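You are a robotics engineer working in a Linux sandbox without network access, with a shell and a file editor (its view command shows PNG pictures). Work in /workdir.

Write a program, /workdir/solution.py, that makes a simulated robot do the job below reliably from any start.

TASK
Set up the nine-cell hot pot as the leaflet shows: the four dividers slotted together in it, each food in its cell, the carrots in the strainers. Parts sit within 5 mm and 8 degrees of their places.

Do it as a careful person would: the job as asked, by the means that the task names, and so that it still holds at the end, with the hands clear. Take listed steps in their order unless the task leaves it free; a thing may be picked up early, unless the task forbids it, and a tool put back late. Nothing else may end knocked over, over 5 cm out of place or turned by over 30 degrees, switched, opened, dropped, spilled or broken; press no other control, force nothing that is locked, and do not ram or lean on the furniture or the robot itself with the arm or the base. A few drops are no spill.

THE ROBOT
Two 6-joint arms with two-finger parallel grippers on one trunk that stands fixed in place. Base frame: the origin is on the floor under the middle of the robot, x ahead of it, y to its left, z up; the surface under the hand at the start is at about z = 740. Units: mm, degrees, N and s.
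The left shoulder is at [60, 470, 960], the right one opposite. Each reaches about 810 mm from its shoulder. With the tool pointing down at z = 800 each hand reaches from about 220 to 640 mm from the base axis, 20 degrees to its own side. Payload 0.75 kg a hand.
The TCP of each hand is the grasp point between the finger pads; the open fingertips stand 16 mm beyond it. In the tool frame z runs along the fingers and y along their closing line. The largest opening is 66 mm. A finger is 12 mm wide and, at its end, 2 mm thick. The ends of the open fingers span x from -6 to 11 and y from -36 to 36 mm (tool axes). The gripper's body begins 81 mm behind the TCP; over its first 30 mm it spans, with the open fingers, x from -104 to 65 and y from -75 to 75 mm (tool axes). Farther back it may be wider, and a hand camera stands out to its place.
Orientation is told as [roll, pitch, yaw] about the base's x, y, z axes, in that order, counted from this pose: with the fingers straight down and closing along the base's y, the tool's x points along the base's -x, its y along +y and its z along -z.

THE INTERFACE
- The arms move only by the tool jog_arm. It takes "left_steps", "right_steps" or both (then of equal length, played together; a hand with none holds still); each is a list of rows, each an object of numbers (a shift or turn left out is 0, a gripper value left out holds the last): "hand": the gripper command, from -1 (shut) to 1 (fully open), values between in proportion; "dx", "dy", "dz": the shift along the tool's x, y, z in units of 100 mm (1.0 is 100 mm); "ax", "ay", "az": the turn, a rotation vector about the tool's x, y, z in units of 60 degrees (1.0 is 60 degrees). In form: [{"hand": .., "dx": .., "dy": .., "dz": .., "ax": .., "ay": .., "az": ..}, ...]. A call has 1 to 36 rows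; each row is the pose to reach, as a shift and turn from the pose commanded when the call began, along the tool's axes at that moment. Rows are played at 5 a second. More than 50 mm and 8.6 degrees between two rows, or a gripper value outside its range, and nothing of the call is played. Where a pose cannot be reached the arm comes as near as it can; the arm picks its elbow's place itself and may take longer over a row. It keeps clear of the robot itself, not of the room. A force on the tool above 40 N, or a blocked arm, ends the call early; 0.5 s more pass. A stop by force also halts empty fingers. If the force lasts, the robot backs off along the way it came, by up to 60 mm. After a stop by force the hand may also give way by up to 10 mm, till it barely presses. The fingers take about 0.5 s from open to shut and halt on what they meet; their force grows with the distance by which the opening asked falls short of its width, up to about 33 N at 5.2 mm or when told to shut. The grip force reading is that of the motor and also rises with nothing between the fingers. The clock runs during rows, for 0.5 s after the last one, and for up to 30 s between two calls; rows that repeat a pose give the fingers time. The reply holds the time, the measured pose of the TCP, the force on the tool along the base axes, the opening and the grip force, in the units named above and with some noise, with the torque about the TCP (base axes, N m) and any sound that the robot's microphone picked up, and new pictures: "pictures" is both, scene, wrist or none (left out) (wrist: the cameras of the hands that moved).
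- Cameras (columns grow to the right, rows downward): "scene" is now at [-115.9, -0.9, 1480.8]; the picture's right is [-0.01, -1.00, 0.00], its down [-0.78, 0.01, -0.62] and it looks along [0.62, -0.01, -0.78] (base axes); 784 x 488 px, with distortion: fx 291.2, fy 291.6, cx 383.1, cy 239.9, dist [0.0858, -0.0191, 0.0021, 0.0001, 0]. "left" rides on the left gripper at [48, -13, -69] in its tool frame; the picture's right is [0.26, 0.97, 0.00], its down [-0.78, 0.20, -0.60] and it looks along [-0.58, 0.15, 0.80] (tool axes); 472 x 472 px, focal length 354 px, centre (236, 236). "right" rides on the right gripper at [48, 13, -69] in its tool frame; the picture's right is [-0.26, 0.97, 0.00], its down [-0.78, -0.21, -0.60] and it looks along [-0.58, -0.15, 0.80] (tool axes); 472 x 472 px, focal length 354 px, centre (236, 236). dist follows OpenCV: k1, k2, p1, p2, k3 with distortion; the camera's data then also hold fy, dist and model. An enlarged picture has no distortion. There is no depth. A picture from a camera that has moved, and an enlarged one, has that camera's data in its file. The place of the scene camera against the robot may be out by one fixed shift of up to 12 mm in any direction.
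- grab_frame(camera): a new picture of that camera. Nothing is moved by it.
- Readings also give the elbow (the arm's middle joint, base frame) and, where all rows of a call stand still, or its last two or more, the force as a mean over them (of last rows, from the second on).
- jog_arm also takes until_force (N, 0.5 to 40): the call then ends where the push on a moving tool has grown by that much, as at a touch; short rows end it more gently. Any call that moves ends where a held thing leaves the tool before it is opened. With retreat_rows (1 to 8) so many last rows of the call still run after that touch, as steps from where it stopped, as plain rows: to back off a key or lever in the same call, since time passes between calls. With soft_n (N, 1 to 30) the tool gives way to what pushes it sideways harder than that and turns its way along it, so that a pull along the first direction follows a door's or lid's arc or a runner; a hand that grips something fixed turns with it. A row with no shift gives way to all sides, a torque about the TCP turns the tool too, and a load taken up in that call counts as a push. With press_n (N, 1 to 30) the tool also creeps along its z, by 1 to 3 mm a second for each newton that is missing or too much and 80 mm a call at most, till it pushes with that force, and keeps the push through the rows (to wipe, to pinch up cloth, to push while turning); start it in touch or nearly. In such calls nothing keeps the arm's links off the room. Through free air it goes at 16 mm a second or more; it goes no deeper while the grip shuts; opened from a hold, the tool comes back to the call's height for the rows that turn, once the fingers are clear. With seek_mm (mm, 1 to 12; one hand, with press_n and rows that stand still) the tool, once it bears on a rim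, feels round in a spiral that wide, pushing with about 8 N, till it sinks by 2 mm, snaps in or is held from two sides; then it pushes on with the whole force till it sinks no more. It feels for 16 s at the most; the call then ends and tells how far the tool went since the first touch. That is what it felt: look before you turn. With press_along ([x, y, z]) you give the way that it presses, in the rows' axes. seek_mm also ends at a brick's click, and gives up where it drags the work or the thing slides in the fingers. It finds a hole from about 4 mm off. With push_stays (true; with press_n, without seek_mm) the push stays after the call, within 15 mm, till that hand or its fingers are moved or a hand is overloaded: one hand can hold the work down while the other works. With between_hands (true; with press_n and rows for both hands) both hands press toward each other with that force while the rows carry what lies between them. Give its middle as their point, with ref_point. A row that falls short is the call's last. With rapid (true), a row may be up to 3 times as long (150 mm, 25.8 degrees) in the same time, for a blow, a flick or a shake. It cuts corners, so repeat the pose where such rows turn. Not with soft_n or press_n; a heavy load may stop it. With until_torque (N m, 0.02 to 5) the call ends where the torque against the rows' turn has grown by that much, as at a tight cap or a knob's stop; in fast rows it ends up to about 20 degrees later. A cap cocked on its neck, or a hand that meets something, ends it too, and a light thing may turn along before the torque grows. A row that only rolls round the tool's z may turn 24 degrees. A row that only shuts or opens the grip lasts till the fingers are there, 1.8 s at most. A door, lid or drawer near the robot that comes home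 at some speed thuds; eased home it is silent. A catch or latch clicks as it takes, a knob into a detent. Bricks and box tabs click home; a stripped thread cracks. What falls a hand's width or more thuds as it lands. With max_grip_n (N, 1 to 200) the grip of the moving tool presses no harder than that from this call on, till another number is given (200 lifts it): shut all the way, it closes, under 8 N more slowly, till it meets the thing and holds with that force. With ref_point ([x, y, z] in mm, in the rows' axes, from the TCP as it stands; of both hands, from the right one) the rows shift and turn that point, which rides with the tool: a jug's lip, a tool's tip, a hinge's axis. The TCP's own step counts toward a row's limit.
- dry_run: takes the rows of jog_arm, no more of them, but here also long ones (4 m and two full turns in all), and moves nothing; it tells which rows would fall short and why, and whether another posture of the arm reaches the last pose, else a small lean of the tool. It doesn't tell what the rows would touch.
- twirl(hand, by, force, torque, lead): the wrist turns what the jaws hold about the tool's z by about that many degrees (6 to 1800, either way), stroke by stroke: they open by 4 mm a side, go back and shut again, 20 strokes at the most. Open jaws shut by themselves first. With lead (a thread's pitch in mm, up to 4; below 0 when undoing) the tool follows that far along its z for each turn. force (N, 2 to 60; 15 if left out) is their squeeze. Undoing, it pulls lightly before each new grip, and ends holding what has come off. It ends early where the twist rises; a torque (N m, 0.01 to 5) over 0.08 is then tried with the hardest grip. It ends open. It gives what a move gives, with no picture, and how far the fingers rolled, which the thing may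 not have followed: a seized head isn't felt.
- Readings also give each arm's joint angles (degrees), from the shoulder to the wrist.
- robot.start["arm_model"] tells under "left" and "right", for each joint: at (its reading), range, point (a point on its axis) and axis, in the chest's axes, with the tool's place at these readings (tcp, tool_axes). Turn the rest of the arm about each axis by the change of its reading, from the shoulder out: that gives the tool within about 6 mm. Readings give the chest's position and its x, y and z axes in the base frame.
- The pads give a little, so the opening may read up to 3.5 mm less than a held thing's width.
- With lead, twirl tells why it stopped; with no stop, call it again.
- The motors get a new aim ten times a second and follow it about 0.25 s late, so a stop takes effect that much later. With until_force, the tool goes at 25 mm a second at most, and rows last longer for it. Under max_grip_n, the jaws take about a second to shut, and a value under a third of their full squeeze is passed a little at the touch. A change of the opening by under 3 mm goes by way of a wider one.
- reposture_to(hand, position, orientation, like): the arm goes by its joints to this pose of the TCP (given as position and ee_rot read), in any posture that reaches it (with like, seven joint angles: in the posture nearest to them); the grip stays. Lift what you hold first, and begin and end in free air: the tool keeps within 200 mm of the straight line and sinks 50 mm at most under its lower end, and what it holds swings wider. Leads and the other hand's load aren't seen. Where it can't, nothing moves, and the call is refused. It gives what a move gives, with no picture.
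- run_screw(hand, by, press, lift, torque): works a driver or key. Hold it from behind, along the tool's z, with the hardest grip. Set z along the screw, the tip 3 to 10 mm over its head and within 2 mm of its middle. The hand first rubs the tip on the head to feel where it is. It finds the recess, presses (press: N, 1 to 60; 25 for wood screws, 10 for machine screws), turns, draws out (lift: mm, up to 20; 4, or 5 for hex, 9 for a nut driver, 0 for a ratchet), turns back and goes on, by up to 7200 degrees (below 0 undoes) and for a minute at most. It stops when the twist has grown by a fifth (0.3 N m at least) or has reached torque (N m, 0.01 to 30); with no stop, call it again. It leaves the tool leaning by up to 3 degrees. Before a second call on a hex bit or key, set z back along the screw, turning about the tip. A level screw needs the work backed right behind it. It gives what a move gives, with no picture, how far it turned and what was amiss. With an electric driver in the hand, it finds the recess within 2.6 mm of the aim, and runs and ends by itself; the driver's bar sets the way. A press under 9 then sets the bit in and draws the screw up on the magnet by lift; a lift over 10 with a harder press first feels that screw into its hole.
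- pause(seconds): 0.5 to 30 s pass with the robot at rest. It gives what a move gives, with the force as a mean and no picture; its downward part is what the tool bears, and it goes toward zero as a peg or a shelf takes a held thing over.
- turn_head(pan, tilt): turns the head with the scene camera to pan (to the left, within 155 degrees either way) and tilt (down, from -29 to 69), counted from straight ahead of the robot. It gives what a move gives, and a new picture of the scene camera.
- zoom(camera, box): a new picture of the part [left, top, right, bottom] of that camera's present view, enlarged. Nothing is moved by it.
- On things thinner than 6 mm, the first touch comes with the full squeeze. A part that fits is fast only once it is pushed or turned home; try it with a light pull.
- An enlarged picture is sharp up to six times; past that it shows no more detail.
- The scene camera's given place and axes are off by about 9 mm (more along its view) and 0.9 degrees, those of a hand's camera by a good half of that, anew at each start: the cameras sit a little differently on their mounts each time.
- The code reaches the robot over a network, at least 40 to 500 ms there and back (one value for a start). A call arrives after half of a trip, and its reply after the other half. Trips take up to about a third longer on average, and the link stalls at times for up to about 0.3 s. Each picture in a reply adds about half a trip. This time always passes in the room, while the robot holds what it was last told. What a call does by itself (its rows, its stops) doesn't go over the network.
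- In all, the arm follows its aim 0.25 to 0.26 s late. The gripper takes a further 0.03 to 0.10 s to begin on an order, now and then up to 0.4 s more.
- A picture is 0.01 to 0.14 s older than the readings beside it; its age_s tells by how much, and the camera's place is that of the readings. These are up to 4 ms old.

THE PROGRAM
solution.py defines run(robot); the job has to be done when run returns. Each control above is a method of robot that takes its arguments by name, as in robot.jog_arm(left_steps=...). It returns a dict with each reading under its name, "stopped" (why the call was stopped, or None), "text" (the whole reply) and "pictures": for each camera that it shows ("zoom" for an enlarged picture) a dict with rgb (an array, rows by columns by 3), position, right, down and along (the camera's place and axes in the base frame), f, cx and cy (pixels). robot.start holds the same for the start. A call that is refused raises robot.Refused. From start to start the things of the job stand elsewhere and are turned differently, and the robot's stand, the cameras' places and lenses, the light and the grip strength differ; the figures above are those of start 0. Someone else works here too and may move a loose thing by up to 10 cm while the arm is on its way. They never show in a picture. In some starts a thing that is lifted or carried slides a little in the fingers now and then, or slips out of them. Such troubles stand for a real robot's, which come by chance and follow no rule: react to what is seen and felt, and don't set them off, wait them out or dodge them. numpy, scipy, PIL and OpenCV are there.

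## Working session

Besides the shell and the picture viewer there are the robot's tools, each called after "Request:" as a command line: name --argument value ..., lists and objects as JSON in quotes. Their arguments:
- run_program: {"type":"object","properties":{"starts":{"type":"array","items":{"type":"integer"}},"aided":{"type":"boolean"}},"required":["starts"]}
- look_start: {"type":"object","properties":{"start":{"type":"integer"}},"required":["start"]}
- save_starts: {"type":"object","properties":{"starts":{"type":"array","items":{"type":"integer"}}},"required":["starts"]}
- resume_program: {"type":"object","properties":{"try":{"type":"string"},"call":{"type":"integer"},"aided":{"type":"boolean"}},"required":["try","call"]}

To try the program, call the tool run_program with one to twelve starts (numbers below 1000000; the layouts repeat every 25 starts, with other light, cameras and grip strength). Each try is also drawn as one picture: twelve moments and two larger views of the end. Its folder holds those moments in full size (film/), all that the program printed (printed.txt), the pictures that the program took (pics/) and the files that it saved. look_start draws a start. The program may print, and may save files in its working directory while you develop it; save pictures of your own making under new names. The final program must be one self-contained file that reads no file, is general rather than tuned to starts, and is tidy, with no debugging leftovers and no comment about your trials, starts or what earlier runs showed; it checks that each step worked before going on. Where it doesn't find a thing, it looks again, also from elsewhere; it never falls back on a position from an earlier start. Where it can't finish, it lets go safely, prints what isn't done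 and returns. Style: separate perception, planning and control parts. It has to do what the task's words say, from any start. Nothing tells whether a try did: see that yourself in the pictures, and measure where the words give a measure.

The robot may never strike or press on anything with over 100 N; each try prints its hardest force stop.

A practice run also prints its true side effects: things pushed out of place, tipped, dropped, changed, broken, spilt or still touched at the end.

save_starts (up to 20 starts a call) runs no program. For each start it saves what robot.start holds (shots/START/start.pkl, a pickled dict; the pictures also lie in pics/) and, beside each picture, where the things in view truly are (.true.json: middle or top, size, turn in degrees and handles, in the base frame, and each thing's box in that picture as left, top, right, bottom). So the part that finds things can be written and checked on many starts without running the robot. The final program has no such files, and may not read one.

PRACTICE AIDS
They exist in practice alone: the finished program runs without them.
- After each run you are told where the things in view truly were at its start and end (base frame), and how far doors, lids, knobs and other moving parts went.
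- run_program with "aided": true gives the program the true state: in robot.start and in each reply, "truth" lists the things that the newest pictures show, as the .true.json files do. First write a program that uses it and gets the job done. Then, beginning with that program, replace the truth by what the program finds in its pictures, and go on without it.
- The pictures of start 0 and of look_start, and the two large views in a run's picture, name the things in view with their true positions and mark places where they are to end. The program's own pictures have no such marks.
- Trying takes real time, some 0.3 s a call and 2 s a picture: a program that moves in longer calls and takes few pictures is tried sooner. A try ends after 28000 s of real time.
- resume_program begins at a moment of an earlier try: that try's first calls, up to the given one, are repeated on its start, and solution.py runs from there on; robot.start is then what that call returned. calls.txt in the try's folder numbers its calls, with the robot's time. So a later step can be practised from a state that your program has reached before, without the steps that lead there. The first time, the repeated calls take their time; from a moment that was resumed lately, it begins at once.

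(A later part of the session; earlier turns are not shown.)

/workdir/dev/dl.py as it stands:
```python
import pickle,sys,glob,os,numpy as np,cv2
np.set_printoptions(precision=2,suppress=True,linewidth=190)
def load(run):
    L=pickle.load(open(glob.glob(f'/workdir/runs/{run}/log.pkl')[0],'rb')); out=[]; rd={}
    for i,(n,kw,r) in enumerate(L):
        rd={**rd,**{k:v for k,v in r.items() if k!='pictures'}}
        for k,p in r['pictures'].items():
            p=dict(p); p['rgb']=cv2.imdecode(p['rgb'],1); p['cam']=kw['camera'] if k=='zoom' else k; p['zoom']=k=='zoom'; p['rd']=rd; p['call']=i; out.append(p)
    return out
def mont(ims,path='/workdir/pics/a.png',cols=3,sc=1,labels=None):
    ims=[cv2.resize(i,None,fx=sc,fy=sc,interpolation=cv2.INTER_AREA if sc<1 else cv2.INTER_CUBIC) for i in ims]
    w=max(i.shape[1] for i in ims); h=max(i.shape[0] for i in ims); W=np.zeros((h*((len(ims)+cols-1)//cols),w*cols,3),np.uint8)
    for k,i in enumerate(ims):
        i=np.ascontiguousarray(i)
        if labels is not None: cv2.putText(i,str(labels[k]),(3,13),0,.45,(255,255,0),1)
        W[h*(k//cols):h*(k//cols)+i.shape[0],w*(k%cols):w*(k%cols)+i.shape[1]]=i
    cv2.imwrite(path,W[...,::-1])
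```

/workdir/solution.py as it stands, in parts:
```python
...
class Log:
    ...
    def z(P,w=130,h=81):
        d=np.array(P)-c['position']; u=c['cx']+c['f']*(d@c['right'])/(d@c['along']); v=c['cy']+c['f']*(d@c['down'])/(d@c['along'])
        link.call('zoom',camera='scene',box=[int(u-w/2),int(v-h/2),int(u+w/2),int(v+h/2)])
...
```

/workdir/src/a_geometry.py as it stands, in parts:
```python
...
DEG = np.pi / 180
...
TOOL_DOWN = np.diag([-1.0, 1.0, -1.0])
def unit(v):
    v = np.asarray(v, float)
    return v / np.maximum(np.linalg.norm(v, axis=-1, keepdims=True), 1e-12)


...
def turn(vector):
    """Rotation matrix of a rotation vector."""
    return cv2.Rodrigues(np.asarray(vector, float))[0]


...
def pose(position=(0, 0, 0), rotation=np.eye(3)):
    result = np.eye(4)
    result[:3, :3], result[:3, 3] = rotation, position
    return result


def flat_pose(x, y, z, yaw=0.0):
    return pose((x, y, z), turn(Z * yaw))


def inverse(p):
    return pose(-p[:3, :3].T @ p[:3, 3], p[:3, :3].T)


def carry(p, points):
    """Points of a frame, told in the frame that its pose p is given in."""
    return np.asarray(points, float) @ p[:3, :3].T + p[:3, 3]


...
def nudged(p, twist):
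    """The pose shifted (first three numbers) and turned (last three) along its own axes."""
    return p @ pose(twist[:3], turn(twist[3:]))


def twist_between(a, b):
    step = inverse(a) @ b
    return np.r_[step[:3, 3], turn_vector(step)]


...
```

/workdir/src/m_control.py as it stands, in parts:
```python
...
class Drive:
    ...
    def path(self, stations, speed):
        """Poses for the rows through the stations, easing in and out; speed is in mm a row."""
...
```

View /workdir/pics/a.png

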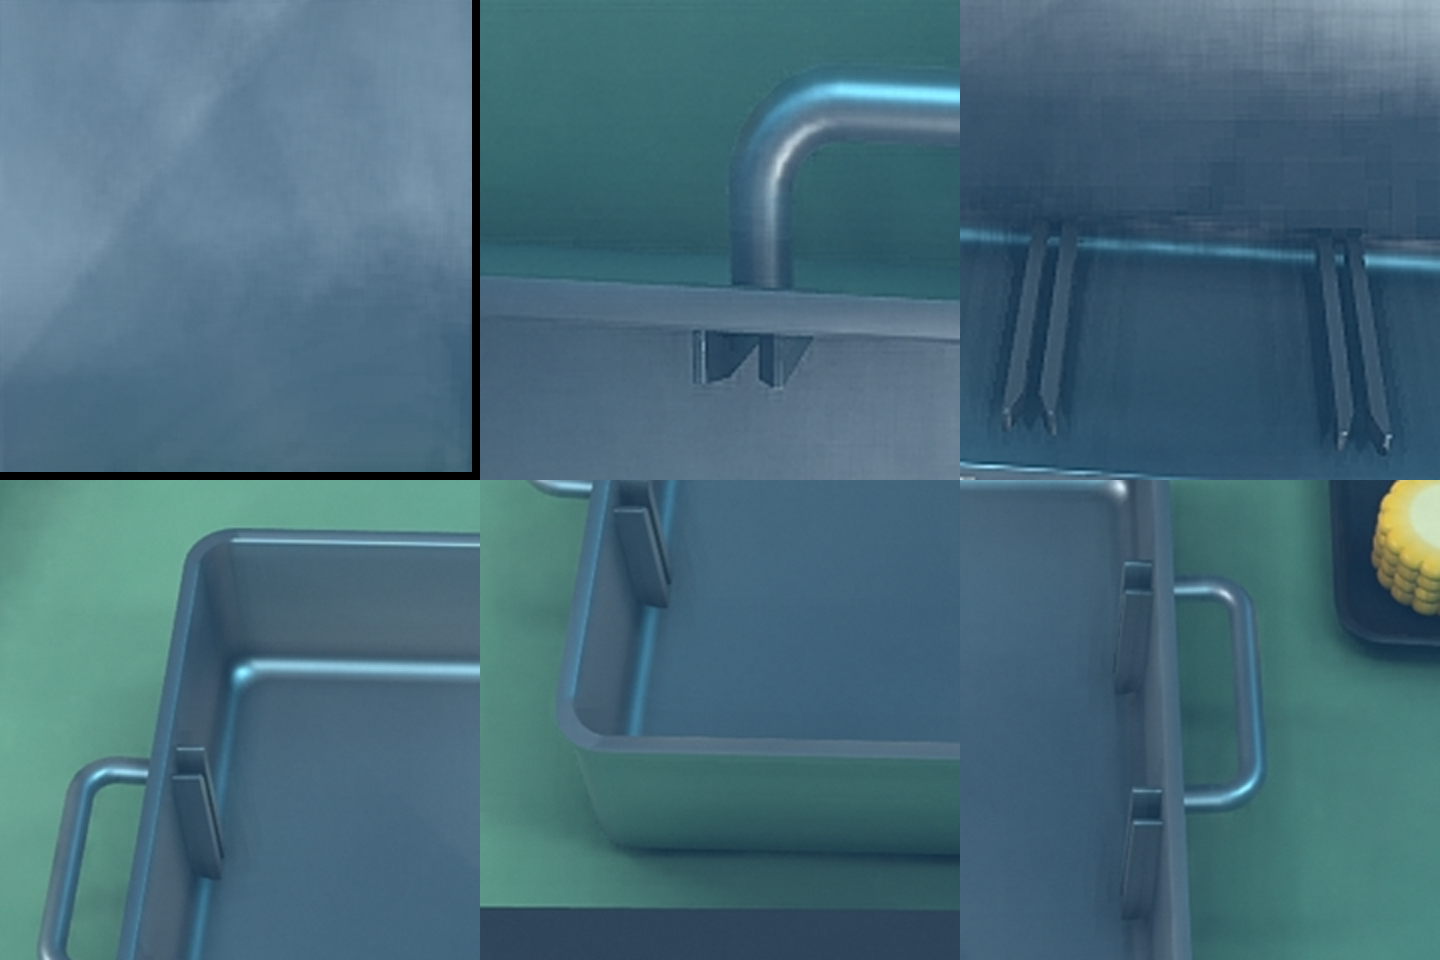

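```bash
cd /workdir; cat > src/c_shapes.py <<'EOF'


class Shape:
    """What a camera can see of a part: straight edge pieces, and boxes that hide what is behind."""

    def __init__(self):
        self.ends = np.zeros((0, 2, 3))
        self.faces = np.zeros((0, 2, 3))
        self.radius = np.zeros(0)
        self.weight = np.zeros(0)
        self.boxes = []

    def line(self, points, piece=15.0, weight=1.0, faces=((0, 0, 0), (0, 0, 0)), radius=0.0):
        """An edge; it shows if one of its faces is turned to the camera. A radius makes it a rod."""
        points = np.array(points, float)
        for a, b in zip(points, points[1:]):
            cuts = np.linspace(a, b, max(1, round(np.linalg.norm(b - a) / piece)) + 1)
            count = len(cuts) - 1
            for side in (radius, -radius) if radius else (0.0,):
                self.ends = np.concatenate([self.ends, np.stack([cuts[:-1], cuts[1:]], axis=1)])
                self.faces = np.concatenate([self.faces, np.tile(faces, (count, 1, 1))])
                self.radius = np.r_[self.radius, [side] * count]
                self.weight = np.r_[self.weight, [weight] * count]

    def ring(self, radius, z, count=20, weight=1.0, outside_only=False):
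        points = circle(radius / np.cos(np.pi / count) ** (2 / 3), z, count)
        for a, b in zip(points, np.roll(points, -1, axis=0)):
            out = unit((a + b) * (1, 1, 0)) * outside_only
            self.line([a, b], 100, weight, (out, out))

    def box(self, a, b):
        self.boxes.append((pose((np.array(a) + b) / 2), np.abs(np.array(b) - a) / 2))

    @staticmethod
    def joined(placed):
        """One shape made of (shape, pose) pairs."""
        whole = Shape()
        for shape, place in placed:
            whole.ends = np.concatenate([whole.ends, carry(place, shape.ends)])
            whole.faces = np.concatenate([whole.faces, shape.faces @ place[:3, :3].T])
            whole.radius = np.r_[whole.radius, shape.radius]
            whole.weight = np.r_[whole.weight, shape.weight]
            whole.boxes += shape.boxes_at(place)
        return whole

    def boxes_at(self, place):
        return [(place @ centre, half) for centre, half in self.boxes]

    def seen_from(self, eye):
        """Ends and weights of the pieces that face an eye given in the part's frame."""
        middle = self.ends.mean(axis=1)
        sight = unit(eye - middle)
        facing = np.einsum("nij,nj->ni", self.faces, sight).max(axis=1) >= 0
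        aside = unit(np.cross(self.ends[:, 1] - self.ends[:, 0], sight)) * self.radius[:, None]
        return (self.ends + aside[:, None])[facing], self.weight[facing]


def circle(radius, z, count):
    angles = np.arange(count) * 2 * np.pi / count
    return np.stack([radius * np.cos(angles), radius * np.sin(angles), np.full(count, z)], axis=1)


def rounded_square(half, corner, z, steps=3):
    points = []
    for quarter in range(4):
        angles = (quarter + np.linspace(0, 1, steps + 1)) * np.pi / 2
        centre = np.sign([np.cos(angles.mean()), np.sin(angles.mean())]) * (half - corner)
        points += [(centre[0] + corner * np.cos(a), centre[1] + corner * np.sin(a), z) for a in angles]
    return np.array(points + points[:1])
EOF
cat > src/e_fit.py <<'EOF'


# ======================================================================================
# Perception: fitting shapes to pictures
# ======================================================================================


def hidden(points, eye, boxes):
    """Which points lie behind one of the (pose, half sizes) boxes, seen from the eye."""
    result = np.zeros(points.shape[:-1], bool)
    for place, half in boxes:
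        to_box = inverse(place)
        start = carry(to_box, points)
        ray = carry(to_box, eye) - start
        length = np.linalg.norm(ray, axis=-1)
        ray = ray / length[..., None] + 1e-9
        near, far = (-half - start) / ray, (half - start) / ray
        enter = np.maximum(np.minimum(near, far).max(axis=-1), 0.0)
        leave = np.minimum(np.maximum(near, far).min(axis=-1), length)
        result |= leave > enter + 0.5
    return result


class View:
    """A picture, the pose of its camera (right, down, along) and the pixels that the robot hides."""

    CHANNELS = np.array([[0.33, 0.34, 0.33], [1.0, -1.0, 0.0], [0.0, 1.0, -1.0]], np.float32)

    def __init__(self, picture):
        self.rgb = np.ascontiguousarray(picture["rgb"], np.uint8)
        self.channels = cv2.GaussianBlur(self.rgb.astype(np.float32) @ self.CHANNELS.T, (0, 0), 0.6)
        axes = np.stack([picture["right"], picture["down"], picture["along"]], axis=1)
        self.told = pose(picture["position"], Rotation.from_matrix(axes).as_matrix())
        self.pose = self.told
        self.focal, self.centre = picture["f"], np.array([picture["cx"], picture["cy"]]) - 0.5
        self.size = np.array(self.rgb.shape[1::-1])
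        self.blocked = np.zeros(self.rgb.shape[:2], np.uint8)

    @property
    def eye(self):
        return self.pose[:3, 3]

    def depth(self, points):
        return (points - self.eye) @ self.pose[:3, 2]

    def project(self, points):
        local = (points - self.eye) @ self.pose[:3, :3]
        return self.centre + self.focal * local[..., :2] / np.maximum(local[..., 2:], 3.0)

    def on_level(self, pixels, z):
        """Where the rays through the pixels meet the height z."""
        flat = (np.asarray(pixels, float) - self.centre) / self.focal
        rays = flat @ self.pose[:3, :2].T + self.pose[:3, 2]
        return self.eye + rays * (z - self.eye[2]) / np.minimum(rays[..., 2:], -1e-3)

    def outline(self, points):
        return cv2.convexHull(np.clip(np.round(self.project(points)), -9000, 9000).astype(np.int32))

    def block(self, points, margin):
        hull = self.outline(points)
        cv2.fillConvexPoly(self.blocked, hull, 1)
        cv2.polylines(self.blocked, [hull], True, 1, max(1, int(2 * margin)))

    def shows(self, pixels):
        inside = np.all((pixels > 2) & (pixels < self.size - 3), axis=-1)
        index = np.clip(np.round(pixels), 0, self.size - 1).astype(int)
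        return inside & (self.blocked[index[..., 1], index[..., 0]] == 0)

    def sample(self, pixels, image=None):
        """The channels (or another image of this view) at pixels of any array shape."""
        image = self.channels if image is None else image
        grid = np.asarray(pixels, np.float32).reshape(len(pixels), -1, 2)
        values = cv2.remap(image, grid, None, cv2.INTER_LINEAR, borderMode=cv2.BORDER_REPLICATE)
        return values.reshape(pixels.shape[:-1] + image.shape[2:])


class Probe:
    """The picture's edges found across each visible piece of a shape at a guessed pose."""

    CANDIDATES = 10
    HALF_CONTRAST = 2.5
    STEP = 0.5

    def __init__(self, view, shape, place, spread, boxes):
        self.view = view
        ends, weight = shape.seen_from(carry(inverse(place), view.eye))
        world = carry(place, ends)
        along = np.linspace(0.1, 0.9, 7)[:, None]
        points = world[:, :1] + along * (world[:, 1:] - world[:, :1])
        pixels = view.project(points)
        length = np.linalg.norm(pixels[:, -1] - pixels[:, 0], axis=1)
        keep = view.shows(pixels).all(axis=1) & (view.depth(points).min(axis=1) > 20) & (length > 1.5)
        keep[keep] = ~hidden(points[keep, ::3], view.eye, list(boxes) + shape.boxes_at(place)).any(axis=1)
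        self.ends, pixels = ends[keep], pixels[keep]
        self.weight = weight[keep] * np.clip(length[keep] / 8, 0.3, 1)
        self.middle = view.project(world[keep].mean(axis=1))
        tangent = unit(pixels[:, -1] - pixels[:, 0])
        self.normal = np.stack([-tangent[:, 1], tangent[:, 0]], axis=1)
        self.blur = np.hypot(0.7, 0.3 * view.focal / view.depth(points[keep, 3]))
        self.slope = (self.offsets(np.array([nudged(place, 1e-3 * column) for column in spread.T])) / 1e-3).T
        self.reach = np.minimum(3 * np.linalg.norm(self.slope, axis=1) + 3 * self.blur + 1, 130)
        if len(self.ends):
            self.search(pixels)

    def search(self, pixels):
        count = max(int(self.reach.max() / self.STEP) + 3, self.CANDIDATES)
        steps = np.arange(-count, count + 1) * self.STEP
        across = pixels[:, None] + steps[None, :, None, None] * self.normal[:, None, None]
        profile = self.view.sample(across).mean(axis=2)
        rise = np.linalg.norm(np.gradient(profile, self.STEP, axis=1), axis=2)
        before, after = np.roll(rise, 1, axis=1), np.roll(rise, -1, axis=1)
        valid = (rise > before) & (rise >= after) & self.view.shows(across[:, :, 3])
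        valid &= np.abs(steps) <= self.reach[:, None]
        crest = np.maximum(rise - 0.7 * ndimage.grey_opening(rise, size=(1, 13)) - 0.4, 0)
        strength = valid * crest / (crest + self.HALF_CONTRAST)
        nearness = 1 - 0.3 * (steps / self.reach[:, None]) ** 2
        best = np.argsort(-strength * nearness, axis=1)[:, :self.CANDIDATES]
        exact = steps + self.STEP * 0.5 * (before - after) / np.minimum(before - 2 * rise + after, -1e-6)
        self.found = np.take_along_axis(np.where(valid, exact, 0), best, axis=1).astype(np.float32)
        self.strength = np.take_along_axis(strength, best, axis=1).astype(np.float32)

    def offsets(self, places):
        """How far across its search line each piece lies, for each of many poses."""
        world = self.ends.reshape(-1, 3) @ places[:, :3, :3].transpose(0, 2, 1) + places[:, None, :3, 3]
        pixels = self.view.project(world).reshape(len(places), -1, 2, 2)
        start, run = pixels[:, :, 0] - self.middle, pixels[:, :, 1] - pixels[:, :, 0]
        crossing = self.normal[:, 0] * run[..., 1] - self.normal[:, 1] * run[..., 0]
        return (start[..., 0] * run[..., 1] - start[..., 1] * run[..., 0]) / np.minimum(crossing, -0.3)

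    def match(self, places, slack):
        """For each pose and piece: the way to the best edge, its support and the tolerance used."""
        tolerance = np.hypot(self.blur, slack * self.reach).astype(np.float32)
        misses = self.found - self.offsets(places).astype(np.float32)[..., None]
        support = self.strength / (1 + 0.25 * (misses / tolerance[:, None]) ** 2) ** 2
        best = support.argmax(axis=2)[..., None]
        return (np.take_along_axis(misses, best, axis=2)[..., 0],
                np.take_along_axis(support, best, axis=2)[..., 0] * self.weight, tolerance)


class Fit:
    """A fitted pose; information is about twists along its own axes, from the pictures alone."""

    def __init__(self, place, support=0.0, amount=0.0, information=np.zeros((6, 6)), state=np.zeros(1)):
        self.pose, self.support, self.amount = place, support, amount
        self.information, self.state = information, state
        self.quality = support / max(amount, 1e-6)
        self.score = support - 0.25 * amount - 0.2 * state @ state

    def good(self, quality=0.42, support=6.0):
        return self.quality > quality and self.support > support


def spread_of(shift, degrees):
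    """Standard deviations of a twist as the columns of a matrix; a zero holds that direction."""
    sizes = np.r_[np.broadcast_to(shift, 3), np.broadcast_to(degrees, 3) * DEG]
    return np.diag(sizes)[:, sizes > 0]


class Fitter:
    """Finds the pose near a guess at which a shape's edges lie on edges of the views."""

    def __init__(self, views, shape, guess, spread, boxes=()):
        self.views, self.shape, self.guess, self.spread, self.boxes = views, shape, guess, spread, boxes
        self.random = np.random.default_rng(0)

    def poses(self, states):
        twists = states @ self.spread.T
        steps = np.tile(np.eye(4), (len(states), 1, 1))
        steps[:, :3, :3], steps[:, :3, 3] = Rotation.from_rotvec(twists[:, 3:]).as_matrix(), twists[:, :3]
        return self.guess @ steps

    def descend(self, state, scale, count, slacks):
        """Lets many starts around a state slide onto the nearest edges; best first."""
        place = self.poses(state[None])[0]
        probes = [Probe(view, self.shape, place, self.spread * scale, self.boxes) for view in self.views]
        probes = [probe for probe in probes if len(probe.ends)]
        if not probes:
            return [Fit(place, state=state)]
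        slope = np.concatenate([probe.slope for probe in probes]) / scale
        states = state + scale * self.random.normal(size=(count, len(state))) * np.linspace(0, 1.4, count)[:, None] ** 0.5
        for slack in slacks:
            places = self.poses(states)
            matches = [probe.match(places, slack) for probe in probes]
            miss, support, tolerance = (np.concatenate(part, axis=-1) for part in zip(*matches))
            weighted = (support / tolerance**2)[:, None] * slope.T
            stiffness = weighted @ slope
            pull = weighted @ miss[..., None] - states[..., None]
            states = states + np.linalg.solve(stiffness + np.eye(len(state)), pull)[..., 0]
        amount = sum(probe.weight.sum() for probe in probes)
        unmix, total, places = np.linalg.pinv(self.spread), support.sum(axis=1), self.poses(states)
        fits = []
        for k in np.argsort(0.2 * np.sum(states**2, axis=1) - total):
            if all(np.abs(slope @ (states[k] - fit.state)).max() > 2.5 for fit in fits):
                fits.append(Fit(places[k], total[k], amount, unmix.T @ stiffness[k] @ unmix, states[k]))
            if len(fits) == 4:
                break
        return fits

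    def polish(self, state):
        return self.descend(state, 0.01, 1, (0.2, 0, 0, 0))[0]

    def best(self, effort=1):
        state = np.zeros(self.spread.shape[1])
        slacks = (0.15, 0.15, 0.1, 0.07, 0.05, 0.03, 0.02, 0.01)
        fits = self.descend(state, 1.0, 40 * effort, slacks)
        for scale, kept in ((0.6, 4), (0.35, 3), (0.12, 2))[0 if effort > 1 else 1:]:
            found = [fit for start in fits[:kept] for fit in self.descend(start.state, scale, 12 * effort, slacks)[:2]]
            fits = sorted((self.polish(fit.state) for fit in found), key=lambda fit: -fit.score)
        return self.polish(fits[0].state)


def fit_shape(views, shape, guess, spread, boxes=(), effort=1):
    return Fitter(views, shape, guess, spread, boxes).best(effort)
EOF
cat > dev/lib.py <<'EOF'
import glob,sys,time
sys.path.insert(0,'/workdir/dev')
for _f in sorted(glob.glob('/workdir/src/*.py')): exec(compile(open(_f).read(),_f,'exec'))
from dl import *
def rd(p,s): r=p['rd']; return pose(r[s+'_position'],Rotation.from_euler('xyz',r[s+'_ee_rot'],degrees=True).as_matrix()@TOOL_DOWN)
def draw(view,shape,place,im=None,S=1,boxes=(),gamma=.8):
    if im is None:
        im=(255*(view.rgb/255)**gamma).astype('u1'); im[(view.blocked>0)]//=2
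        im=cv2.resize(im,None,fx=S,fy=S,interpolation=cv2.INTER_CUBIC)
    pr=Probe(view,shape,place,spread_of(.01,.01),boxes)
    if len(pr.ends)==0: return im
    m,s,t=pr.match(place[None],0)
    for e,k in zip(view.project(carry(place,pr.ends)),s[0]/pr.weight):
        a=((e[0]*.8+e[1]*.2+.5)*S-.5)*16; b=((e[0]*.2+e[1]*.8+.5)*S-.5)*16
        cv2.line(im,tuple(a.astype(int)),tuple(b.astype(int)),(255,255,0) if k>.3 else (255,0,0),1,cv2.LINE_AA,4)
    return im
def tw(t): return np.r_[t[:3],t[3:]/DEG]
def P6(p): return np.r_[p[:3,3],Rotation.from_matrix(p[:3,:3]).as_euler('xyz',degrees=True)]
EOF
cat > dev/potfit.py <<'EOF'
from lib import *
G=dict(ho=117,hi=113,zo=64,zi=64,co=14,ci=10,hb=114,zb=2,hz=50,hx=38,hy=141.5,hr=4,hc=10,gx=38,gg=1.6,go=4.2,gy=104,gt=54,gf=48,gw=4,zf=3)
def pot(G):
    g=type('g',(),G); s=Shape()
    s.line(rounded_square(g.ho,g.co,g.zo)); s.line(rounded_square(g.hi,g.ci,g.zi))
    for k in range(4):
        R=turn(Z*k*np.pi/2)
        s.line(np.array([(g.hb,-100,g.zb),(g.hb,100,g.zb)])@R.T,25,.5,(R@X,R@X))
        s.box(R@(113.5,-108,3),R@(114.5,108,63))
    for sy in(-1,1):
        s.line([(-g.hx+g.hc,sy*g.hy,g.hz),(g.hx-g.hc,sy*g.hy,g.hz)],radius=g.hr)
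        for sx in(-1,1):
            s.line([(sx*g.hx,sy*118,g.hz),(sx*g.hx,sy*(g.hy-g.hc),g.hz)],radius=g.hr)
            for r in(-1,1):
                x=sx*g.gx
                s.line([(x+r*g.gg,sy*g.gy,g.zf+2),(x+r*g.gg,sy*g.gy,g.gf)],weight=.6)
                s.line([(x+r*g.go,sy*g.gy,g.zf+2),(x+r*g.go,sy*g.gy,g.gf)],weight=.6)
                s.line([(x+r*g.gw,sy*g.gy,g.gt),(x+r*g.gw,sy*112,g.gt)],weight=.6)
                s.line([(x+r*g.go,sy*g.gy,g.zf),(x+r*g.go,sy*109,g.zf)],weight=.6,faces=(r*X,r*X))
                s.line([(x+r*g.go,sy*g.gy,g.zf),(x+r*g.gg,sy*g.gy,g.zf)],weight=.6,faces=(-sy*Y,-sy*Y))
                s.box((x+r*g.gg,sy*g.gy,3),(x+r*g.go,sy*113,g.gf))
    return s
def fingers(o):
    return [np.array([(2.5+sx*(5+.3*h),sy*(o/2+y),16-h) for h in(0,20,40,55) for sx in(-1,1) for y in(.5+.05*h,2+.45*h)]) for sy in(-1,1)]
def hview(p):
    v=View(p)
    if p['cam']!='scene':
        for f in fingers(p['rd'][p['cam']+'_gripper_width']): v.block(carry(rd(p,p['cam']),f),22)
    return v
if __name__=='__main__':
    S=pot(G); out=[]
    for run,(x,y,a) in (('011_start0',(350,33,-1)),('011_start5',(320,66,-17)),('011_start16',(345,36,5))):
        P=load(run); ims=[]; I=[12]+list(range(13,23))+list(range(26,37))
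        for i in I:
            v=hview(P[i]); t=time.time(); g=flat_pose(x,y,740,a*DEG)
            c=rd(P[i],P[i]['cam']) if i>12 else g
            f=fit_shape([v],Shape.joined([(S,inverse(c)@g)]),c,spread_of(7,4) if i>12 else spread_of(12,1),effort=4)
            pp=f.pose@inverse(c)@g
            print(run,i,'%.2f %.0f'%(f.quality,f.support),tw(twist_between(f.pose,c)),'%.1f'%(time.time()-t))
            ims.append(draw(v,S,pp)[:472,-600:-128] if i==12 else draw(v,S,pp)); out.append((run,i,pp,f.quality))
        mont(ims,f'/workdir/pics/{run}.png',6,.6,I)
    pickle.dump(out,open('/workdir/dev/potfits.pkl','wb'))
EOF
cd dev; python3 potfit.py | awk 'NR<=44'
```

```text
011_start0 12 0.56 112 [-7.75 -9.34 -4.05 -0.41  0.65  0.05] 0.5
011_start0 13 0.62 39 [ 5.41  0.4   6.66 -2.82 -0.71  2.64] 0.2
011_start0 14 0.66 31 [-3.05  1.7  -4.05 -3.26  4.64  2.33] 0.2
011_start0 15 0.72 49 [-0.8  -5.9   6.63 -0.02 -3.45  1.95] 0.2
011_start0 16 0.75 28 [ 3.   -0.46  1.21  0.52 -2.42  3.59] 0.2
011_start0 17 0.66 69 [-5.56 -3.03  8.66 -2.78 -2.21  1.9 ] 0.3
011_start0 18 0.62 26 [-7.29  5.9   4.4  -2.86  1.06  1.75] 0.2
011_start0 19 0.66 59 [-2.23  3.39  6.56 -0.92  3.09  1.82] 0.3
011_start0 20 0.65 82 [-6.63  1.39  3.84 -3.84  0.75 -0.05] 0.4
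011_start0 21 0.59 47 [ 6.   -2.84  8.28  4.   -2.98  1.35] 0.3
011_start0 22 0.71 29 [-3.26 -4.36  4.65 -1.2  -1.6   4.07] 0.2
011_start0 26 0.60 67 [-0.36 -3.75 -0.43  1.91  3.93 -1.56] 0.4
011_start0 27 0.57 27 [ 7.81 -3.42  9.7   2.71  0.03 -0.23] 0.2
011_start0 28 0.63 52 [-6.48 -6.19  7.13  2.27 -1.74 -1.64] 0.3
011_start0 29 0.71 29 [-1.72 -1.8   1.23  2.54 -0.81 -1.39] 0.2
011_start0 30 0.59 61 [-1.41 -3.76  7.14  3.91  0.08 -1.36] 0.3
011_start0 31 0.65 30 [10.82 -4.43 -4.76  0.5   0.88 -2.7 ] 0.2
011_start0 32 0.62 58 [ 2.08 -3.94  4.4  -1.1   2.65 -1.77] 0.3
011_start0 33 0.59 38 [-5.35 -0.5   1.62  3.5   3.67  0.58] 0.2
011_start0 34 0.61 41 [-6.18 -5.45  5.32  0.6  -2.07 -2.57] 0.3
011_start0 35 0.50 17 [ 4.67 -3.04  0.34  3.41  1.68 -1.34] 0.2
011_start0 36 0.52 28 [ 0.59 -5.88  3.11  2.72  2.77 -1.37] 0.3
011_start5 12 0.56 72 [  6.33  -2.15 -13.46   0.49  -0.8   -0.32] 0.4
011_start5 13 0.65 35 [-4.48  0.63  0.7  -6.72  2.63  3.76] 0.2
011_start5 14 0.59 21 [ 0.13  4.24  0.47 -4.85  0.92  5.3 ] 0.2
011_start5 15 0.67 38 [ 0.57 -2.84  2.78 -1.41 -4.22  4.45] 0.2
011_start5 16 0.81 24 [ 0.62 -3.69 -2.8  -4.22 -2.5   1.84] 0.1
011_start5 17 0.58 43 [-9.48 -2.2   0.72 -5.92 -1.33  3.68] 0.3
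011_start5 18 0.54 35 [ -0.94   0.72 -12.31  -6.59   2.91   3.75] 0.2
011_start5 19 0.69 54 [-1.65  9.7   5.07 -2.61  4.46  4.8 ] 0.3
011_start5 20 0.62 71 [-6.28  5.87 -3.85 -6.69  2.02  1.55] 0.4
011_start5 21 0.64 60 [ 8.06  1.33  4.33  2.83 -3.06  3.69] 0.3
011_start5 22 0.56 19 [-0.33 -4.63 -0.81 -3.15 -2.15  6.31] 0.2
011_start5 26 0.66 76 [-10.67  -0.96  -1.39   0.26  -0.86  -0.01] 0.3
011_start5 27 0.66 33 [ 0.12 -1.61  1.39  0.91 -3.68 -0.33] 0.2
011_start5 28 0.65 44 [-3.29 -3.12  5.38 -0.59 -1.4  -0.75] 0.3
011_start5 29 0.68 29 [-8.14 -0.3  -2.16 -0.38  1.57  0.74] 0.2
011_start5 30 0.69 61 [-8.47  0.11  0.58 -0.83 -0.52 -0.24] 0.3
011_start5 31 0.62 32 [-4.55  1.33 -4.97  0.18 -2.12 -0.46] 0.2
011_start5 32 0.82 65 [-11.12  -4.42   2.07   0.88  -1.36  -0.14] 0.2
011_start5 33 0.69 44 [-9.71 -0.87  3.74  0.36 -2.34 -0.48] 0.2
011_start5 34 0.65 27 [-3.08 -0.27 -0.83  0.03  0.48  0.49] 0.2
011_start5 35 0.67 23 [-2.36 -5.57 -3.74 -2.73 -1.39 -0.96] 0.2
011_start5 36 0.58 32 [-10.83  -2.07   3.21  -0.17  -2.78  -0.2 ] 0.2
```

View /workdir/pics/011_start0.png

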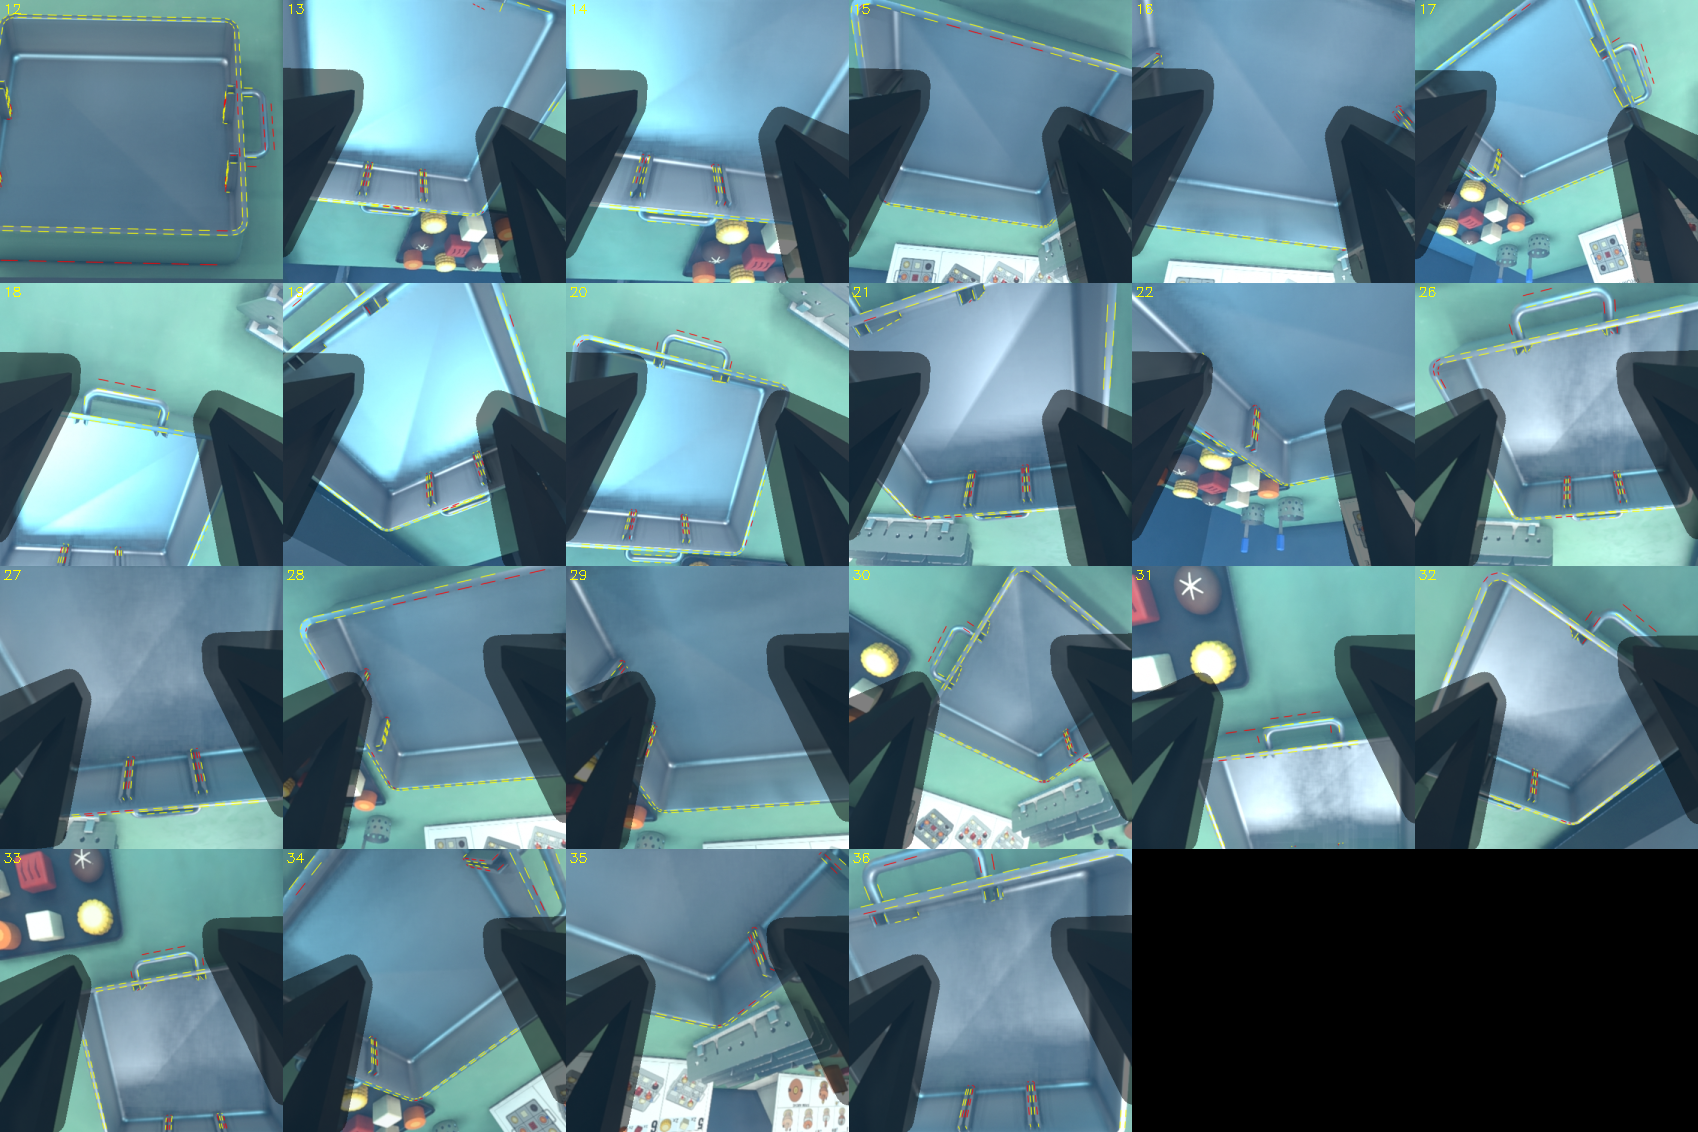

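```bash
cd /workdir/dev; cat > geo.py <<'EOF'
from lib import *
def score(items,S):
    t=0
    for v,p in items:
        pr=Probe(v,S(v) if callable(S) else S,p,spread_of(.05,.01),getattr(v,'boxes',()))
        if len(pr.ends): t+=pr.match(p[None],0)[1].sum()-.25*pr.weight.sum()
    return t
def scan(build,G,items,keys,r=5,st=.5):
    for k in keys:
        vs=G[k]+np.arange(-r,r+.01,st); sc=np.array([score(items,build({**G,k:x})) for x in vs])
        print(k,'%.1f->%.1f'%(G[k],vs[sc.argmax()]),' '.join('%d'%x for x in sc-sc.min())); G[k]=float(vs[sc.argmax()])
def bundle(build,G,items,keys,its=4,slack=.1,spread=spread_of(3,1.5),gs=1.0):
    for it in range(its):
        S=build(G); SS=[build({**G,k:G[k]+1e-4}) for k in keys]; H=np.eye(len(keys))/gs**2; b=np.zeros(len(keys)); keep=[]; tot=am=0
        for n,(v,p) in enumerate(items):
            f=lambda S:S(v) if callable(S) else S
            pr=Probe(v,f(S),p,spread*.1,getattr(v,'boxes',()))
            if not len(pr.ends): continue
            eye=carry(inverse(p),v.eye); E=f(S).seen_from(eye)[0]
            idx=np.abs(pr.ends.reshape(-1,1,6)-E.reshape(1,-1,6)).sum(2).argmin(1)
            m,s,t=pr.match(p[None],slack); w=s[0]/t**2; m=m[0]; o=pr.offsets(p[None])[0]; Jg=[]; tot+=pr.match(p[None],0)[1].sum(); am+=pr.weight.sum()
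            for S2 in SS:
                E2=f(S2).seen_from(eye)[0]; pr.ends=E2[idx] if len(E2)==len(E) else E[idx]; Jg.append((pr.offsets(p[None])[0]-o)/1e-4)
            Jg=np.array(Jg).T; Jp=pr.slope*10; A=np.linalg.inv((Jp.T*w)@Jp+np.eye(Jp.shape[1])); B=(Jp.T*w)@Jg; c=Jp.T@(w*m)
            H+=(Jg.T*w)@Jg-B.T@A@B; b+=Jg.T@(w*m)-B.T@A@c; keep.append((n,A,B,c))
        d=np.linalg.solve(H,b)
        for k,x in zip(keys,d): G[k]+=float(x)
        for n,A,B,c in keep: items[n][1]=nudged(items[n][1],spread@(A@(c-B@d)))
    sd=np.sqrt(np.diag(np.linalg.inv(H)))
    print('q %.3f'%(tot/am),','.join('%s=%.2f'%(k,G[k]) for k in G),'| weak:',[k for k,s in zip(keys,sd) if s>.3])
EOF
cat > potgeo.py <<'EOF'
from potfit import *; from geo import *
F=pickle.load(open('potfits.pkl','rb')); PP={r:load(r) for r in {f[0] for f in F}}
items=[[hview(PP[r][i]),p] for r,i,p,q in F if i in(12,17,19,20,21,26,28,30,32,33,36)]
scan(pot,G,items,['hz','hx','hy','hr','gx','gy','gt','gg','go','gw','zb'],4)
keys=[k for k in G if k not in('ho','zo','hc','gf','hb')]
for it in range(3):
    bundle(pot,G,items,keys,5)
    S=pot(G)
    for x in items: x[1]=fit_shape([x[0]],S,x[1],spread_of(3,1.5),effort=2).pose
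    if it==1: scan(pot,G,items,['hi','hz','hx','hy','gx','gy','gt','gg','go','gw','zb','zf'],4)
bundle(pot,G,items,keys,5,0)
pickle.dump((G,[p for v,p in items]),open('potG.pkl','wb'))
S=pot(G); mont([draw(v,S,p,S=2)[:944,-1250:][:,:944] for v,p in [items[i] for i in(0,21)]],cols=2)
EOF
python3 potgeo.py
```

```text
hz 50.0->50.0 6 5 0 0 6 10 17 36 56 52 39 33 31 22 14 9 3
hx 38.0->38.0 3 2 0 1 1 17 15 23 29 20 12 14 17 20 16 9 4
hy 141.5->141.5 37 40 25 0 6 16 6 24 52 36 19 23 21 12 9 5 7
hr 4.0->4.0 40 66 64 58 57 51 38 58 86 36 11 36 22 2 12 10 0
gx 38.0->38.0 34 43 54 61 67 74 80 91 98 81 64 59 56 51 40 20 0
gy 104.0->104.5 0 2 3 9 22 34 51 75 93 94 81 68 54 39 29 18 10
gt 54.0->54.5 0 1 4 8 11 14 18 25 29 29 28 26 25 23 19 16 13
gg 1.6->-1.9 46 55 49 34 18 12 23 39 53 51 36 15 0 2 6 20 32
go 4.2->5.7 24 37 54 64 59 46 31 23 29 43 58 64 63 50 30 10 0
gw 4.0->4.5 0 1 3 3 5 12 21 32 43 43 38 41 36 27 15 5 0
zb 2.0->1.0 0 0 0 0 2 2 3 1 1 2 2 2 2 2 2 2 2
q 0.687 ho=117.00,hi=112.59,zo=64.00,zi=64.34,co=12.86,ci=10.13,hb=114.00,zb=0.67,hz=50.61,hx=37.51,hy=141.12,hr=3.65,hc=10.00,gx=37.38,gg=-1.88,go=5.78,gy=104.33,gt=55.43,gf=48.00,gw=4.29,zf=4.85 | weak: ['zb']
q 0.695 ho=117.00,hi=112.52,zo=64.00,zi=64.34,co=12.87,ci=9.91,hb=114.00,zb=0.73,hz=50.60,hx=37.28,hy=141.06,hr=3.49,hc=10.00,gx=37.36,gg=-1.87,go=5.80,gy=104.35,gt=55.41,gf=48.00,gw=4.26,zf=4.98 | weak: ['zb']
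hi 112.5->112.5 0 28 70 116 169 216 299 481 658 479 280 209 183 186 234 352 496
hz 50.6->50.6 5 12 10 4 0 2 17 45 60 46 26 14 15 19 17 15 13
hx 37.3->37.3 7 9 6 2 0 0 21 27 30 27 21 20 21 21 18 14 9
hy 141.1->141.1 41 33 29 14 18 25 17 38 62 40 18 7 0 3 5 5 5
gx 37.4->37.4 148 127 64 15 0 32 98 201 272 202 99 35 3 16 59 123 144
gy 104.4->104.4 0 12 29 52 77 105 144 190 232 192 140 98 71 52 33 16 4
gt 55.4->55.4 0 3 7 12 15 18 26 34 38 34 31 27 22 16 11 8 4
gg -1.9->-1.9 113 86 43 12 0 15 48 94 120 92 47 17 9 30 69 113 112
go 5.8->5.8 112 90 47 15 0 10 44 96 126 98 50 21 8 4 4 7 12
gw 4.3->4.3 5 6 6 7 10 14 23 42 57 43 44 48 33 18 7 2 0
zb 0.7->0.7 0 1 2 3 4 4 5 6 7 5 5 5 6 6 6 6 6
zf 5.0->5.0 55 59 63 67 71 76 80 84 87 86 84 81 77 74 73 71 0
q 0.695 ho=117.00,hi=112.52,zo=64.00,zi=64.32,co=12.86,ci=9.89,hb=114.00,zb=0.41,hz=50.59,hx=37.20,hy=141.02,hr=3.43,hc=10.00,gx=37.36,gg=-1.87,go=5.81,gy=104.36,gt=55.34,gf=48.00,gw=4.26,zf=5.04 | weak: ['zb']
q 0.696 ho=117.00,hi=112.51,zo=64.00,zi=64.32,co=12.89,ci=9.89,hb=114.00,zb=0.27,hz=50.54,hx=37.17,hy=141.09,hr=3.45,hc=10.00,gx=37.37,gg=-1.87,go=5.81,gy=104.35,gt=55.37,gf=48.00,gw=4.25,zf=5.12 | weak: ['zb']
```

View /workdir/pics/a.png

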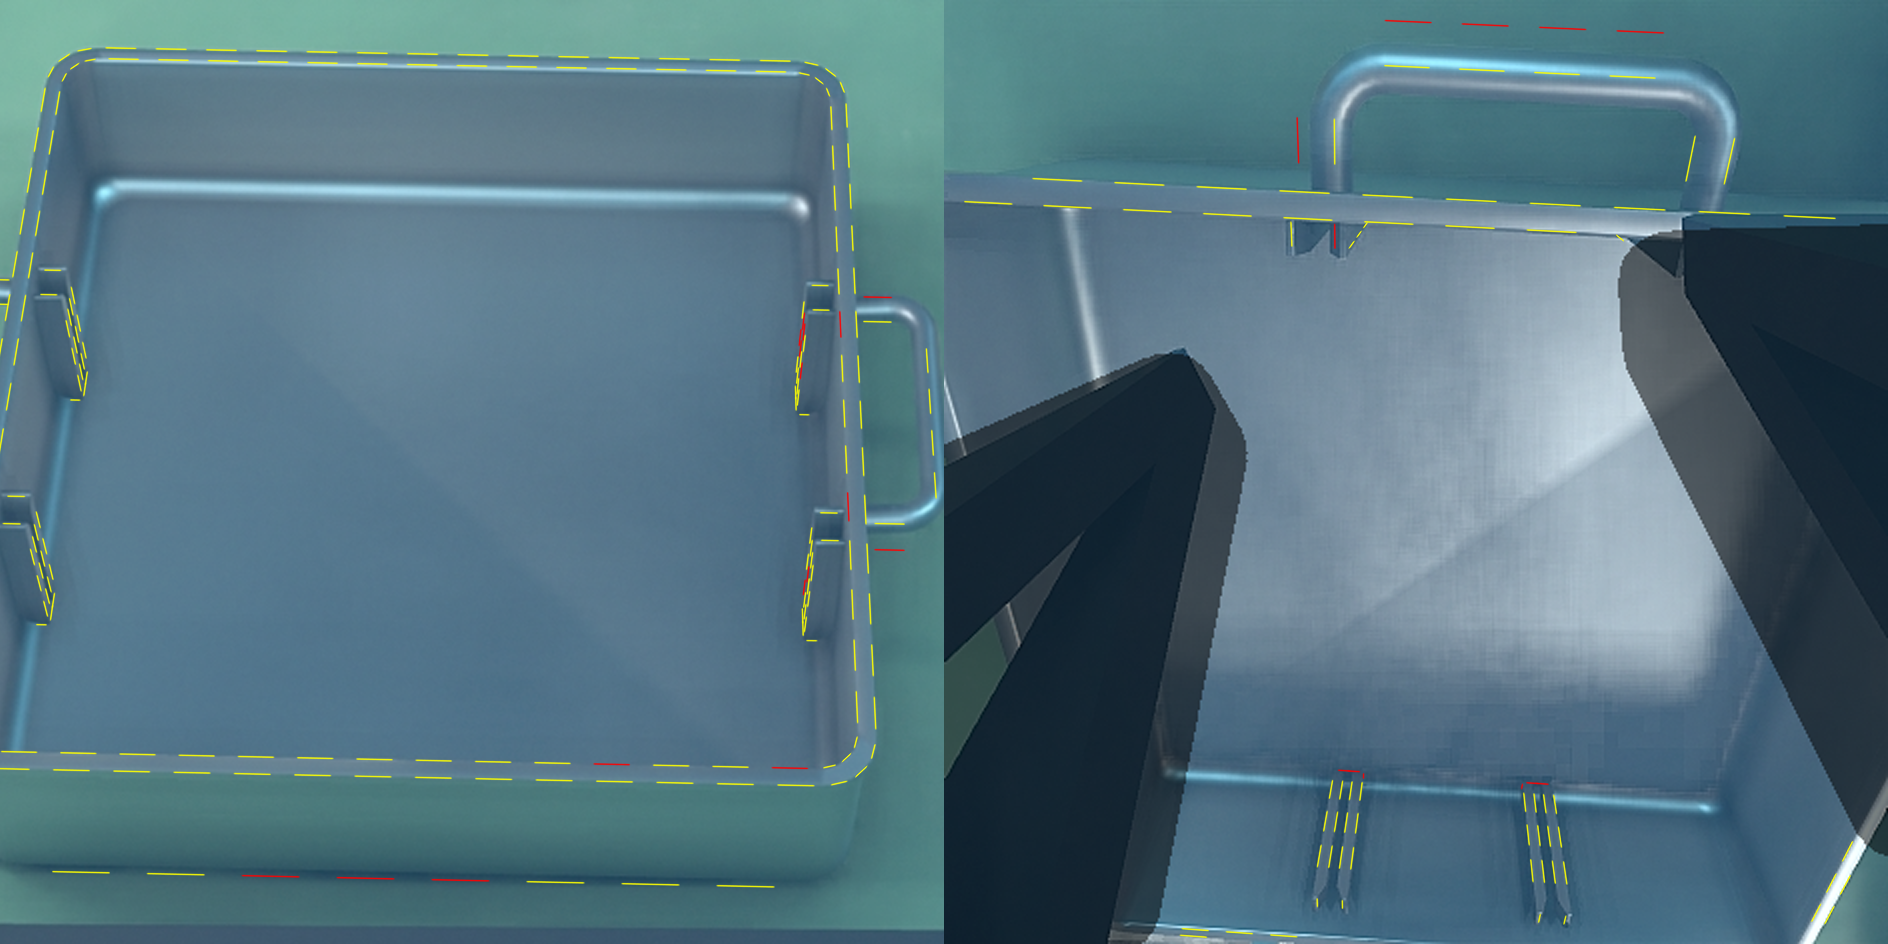

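```bash
cd /workdir/dev; sed -i 's/^G=dict.*/G=dict(ho=117.3,hi=112.9,zo=64.00,zi=64.32,co=12.89,ci=9.89,hb=114.00,zb=0.27,hz=44,hx=36,hy=142,hr=3.5,hc=10.00,gx=37.5,gg=1.87,go=5.81,gy=104.7,gt=55.37,gf=48.00,gw=4.4,gv=5.7,zf=4)/' potfit.py
sed -i 's/^\( *\)s.line(\[(x+r\*g.gw,sy\*g.gy,g.gt).*/&\n\1s.line([(x+r*g.gv,sy*g.gy,g.gt),(x+r*g.gv,sy*112,g.gt)],weight=.6)/' potfit.py
python3 - <<'EOF'
s=open('potgeo.py').read()
s=s.replace("scan(pot,G,items,['hz','hx','hy','hr','gx','gy','gt','gg','go','gw','zb'],4)","for x,p in zip(items,pickle.load(open('potG.pkl','rb'))[1]): x[1]=p\nscan(pot,G,items,['hz','hx','hy','hz'],4)")
s=s.replace("('ho','zo',","('gx','zo',").replace("    if it==1:","    if it==9:").replace("range(3)","range(2)").replace("S=pot(G); mont","#")
open('potgeo.py','w').write(s)
EOF
python3 potgeo.py; python3 - <<'EOF'
from lib import *
P=load('011_start0'); Q=load('011_start5'); S=load('011_start16')
up=lambda i,k:cv2.resize((255*(i/255)**.7).astype('u1'),None,fx=k,fy=k,interpolation=cv2.INTER_CUBIC)
mont([up(P[50]['rgb'],1),up(P[52]['rgb'],1),up(P[54]['rgb'],1),up(S[25]['rgb'][200:436,60:296],2),up(S[43]['rgb'][200:436,160:396],2),P[39]['rgb'],S[40]['rgb'],up(Q[42]['rgb'][150:386,160:396],2),up(Q[24]['rgb'],1)],cols=3)
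EOF
```

```text
hz 44.0->46.5 0 1 5 8 8 8 13 17 19 12 8 10 16 19 18 13 9
hx 36.0->37.0 2 5 5 5 4 6 4 0 0 8 10 10 8 5 5 7 8
hy 142.0->138.0 61 47 42 35 25 23 25 27 21 22 25 14 0 2 11 11 6
hz 46.5->50.0 0 8 17 28 26 23 24 31 36 33 23 20 22 26 35 36 29
q 0.695 ho=117.50,hi=113.03,zo=64.00,zi=64.31,co=12.90,ci=10.01,hb=114.00,zb=-0.77,hz=49.50,hx=37.55,hy=138.44,hr=3.59,hc=10.00,gx=37.50,gg=1.87,go=5.84,gy=104.78,gt=55.13,gf=48.00,gw=4.27,gv=5.54,zf=4.80 | weak: ['zb']
q 0.701 ho=117.48,hi=112.99,zo=64.00,zi=64.37,co=12.85,ci=9.92,hb=114.00,zb=-1.19,hz=49.87,hx=37.69,hy=138.29,hr=3.63,hc=10.00,gx=37.50,gg=1.87,go=5.83,gy=104.76,gt=55.16,gf=48.00,gw=4.26,gv=5.59,zf=4.83 | weak: ['zb']
q 0.702 ho=117.46,hi=112.98,zo=64.00,zi=64.38,co=12.86,ci=9.91,hb=114.00,zb=-1.42,hz=50.02,hx=37.68,hy=138.20,hr=3.67,hc=10.00,gx=37.50,gg=1.88,go=5.83,gy=104.74,gt=55.16,gf=48.00,gw=4.26,gv=5.60,zf=4.86 | weak: ['zb']
```

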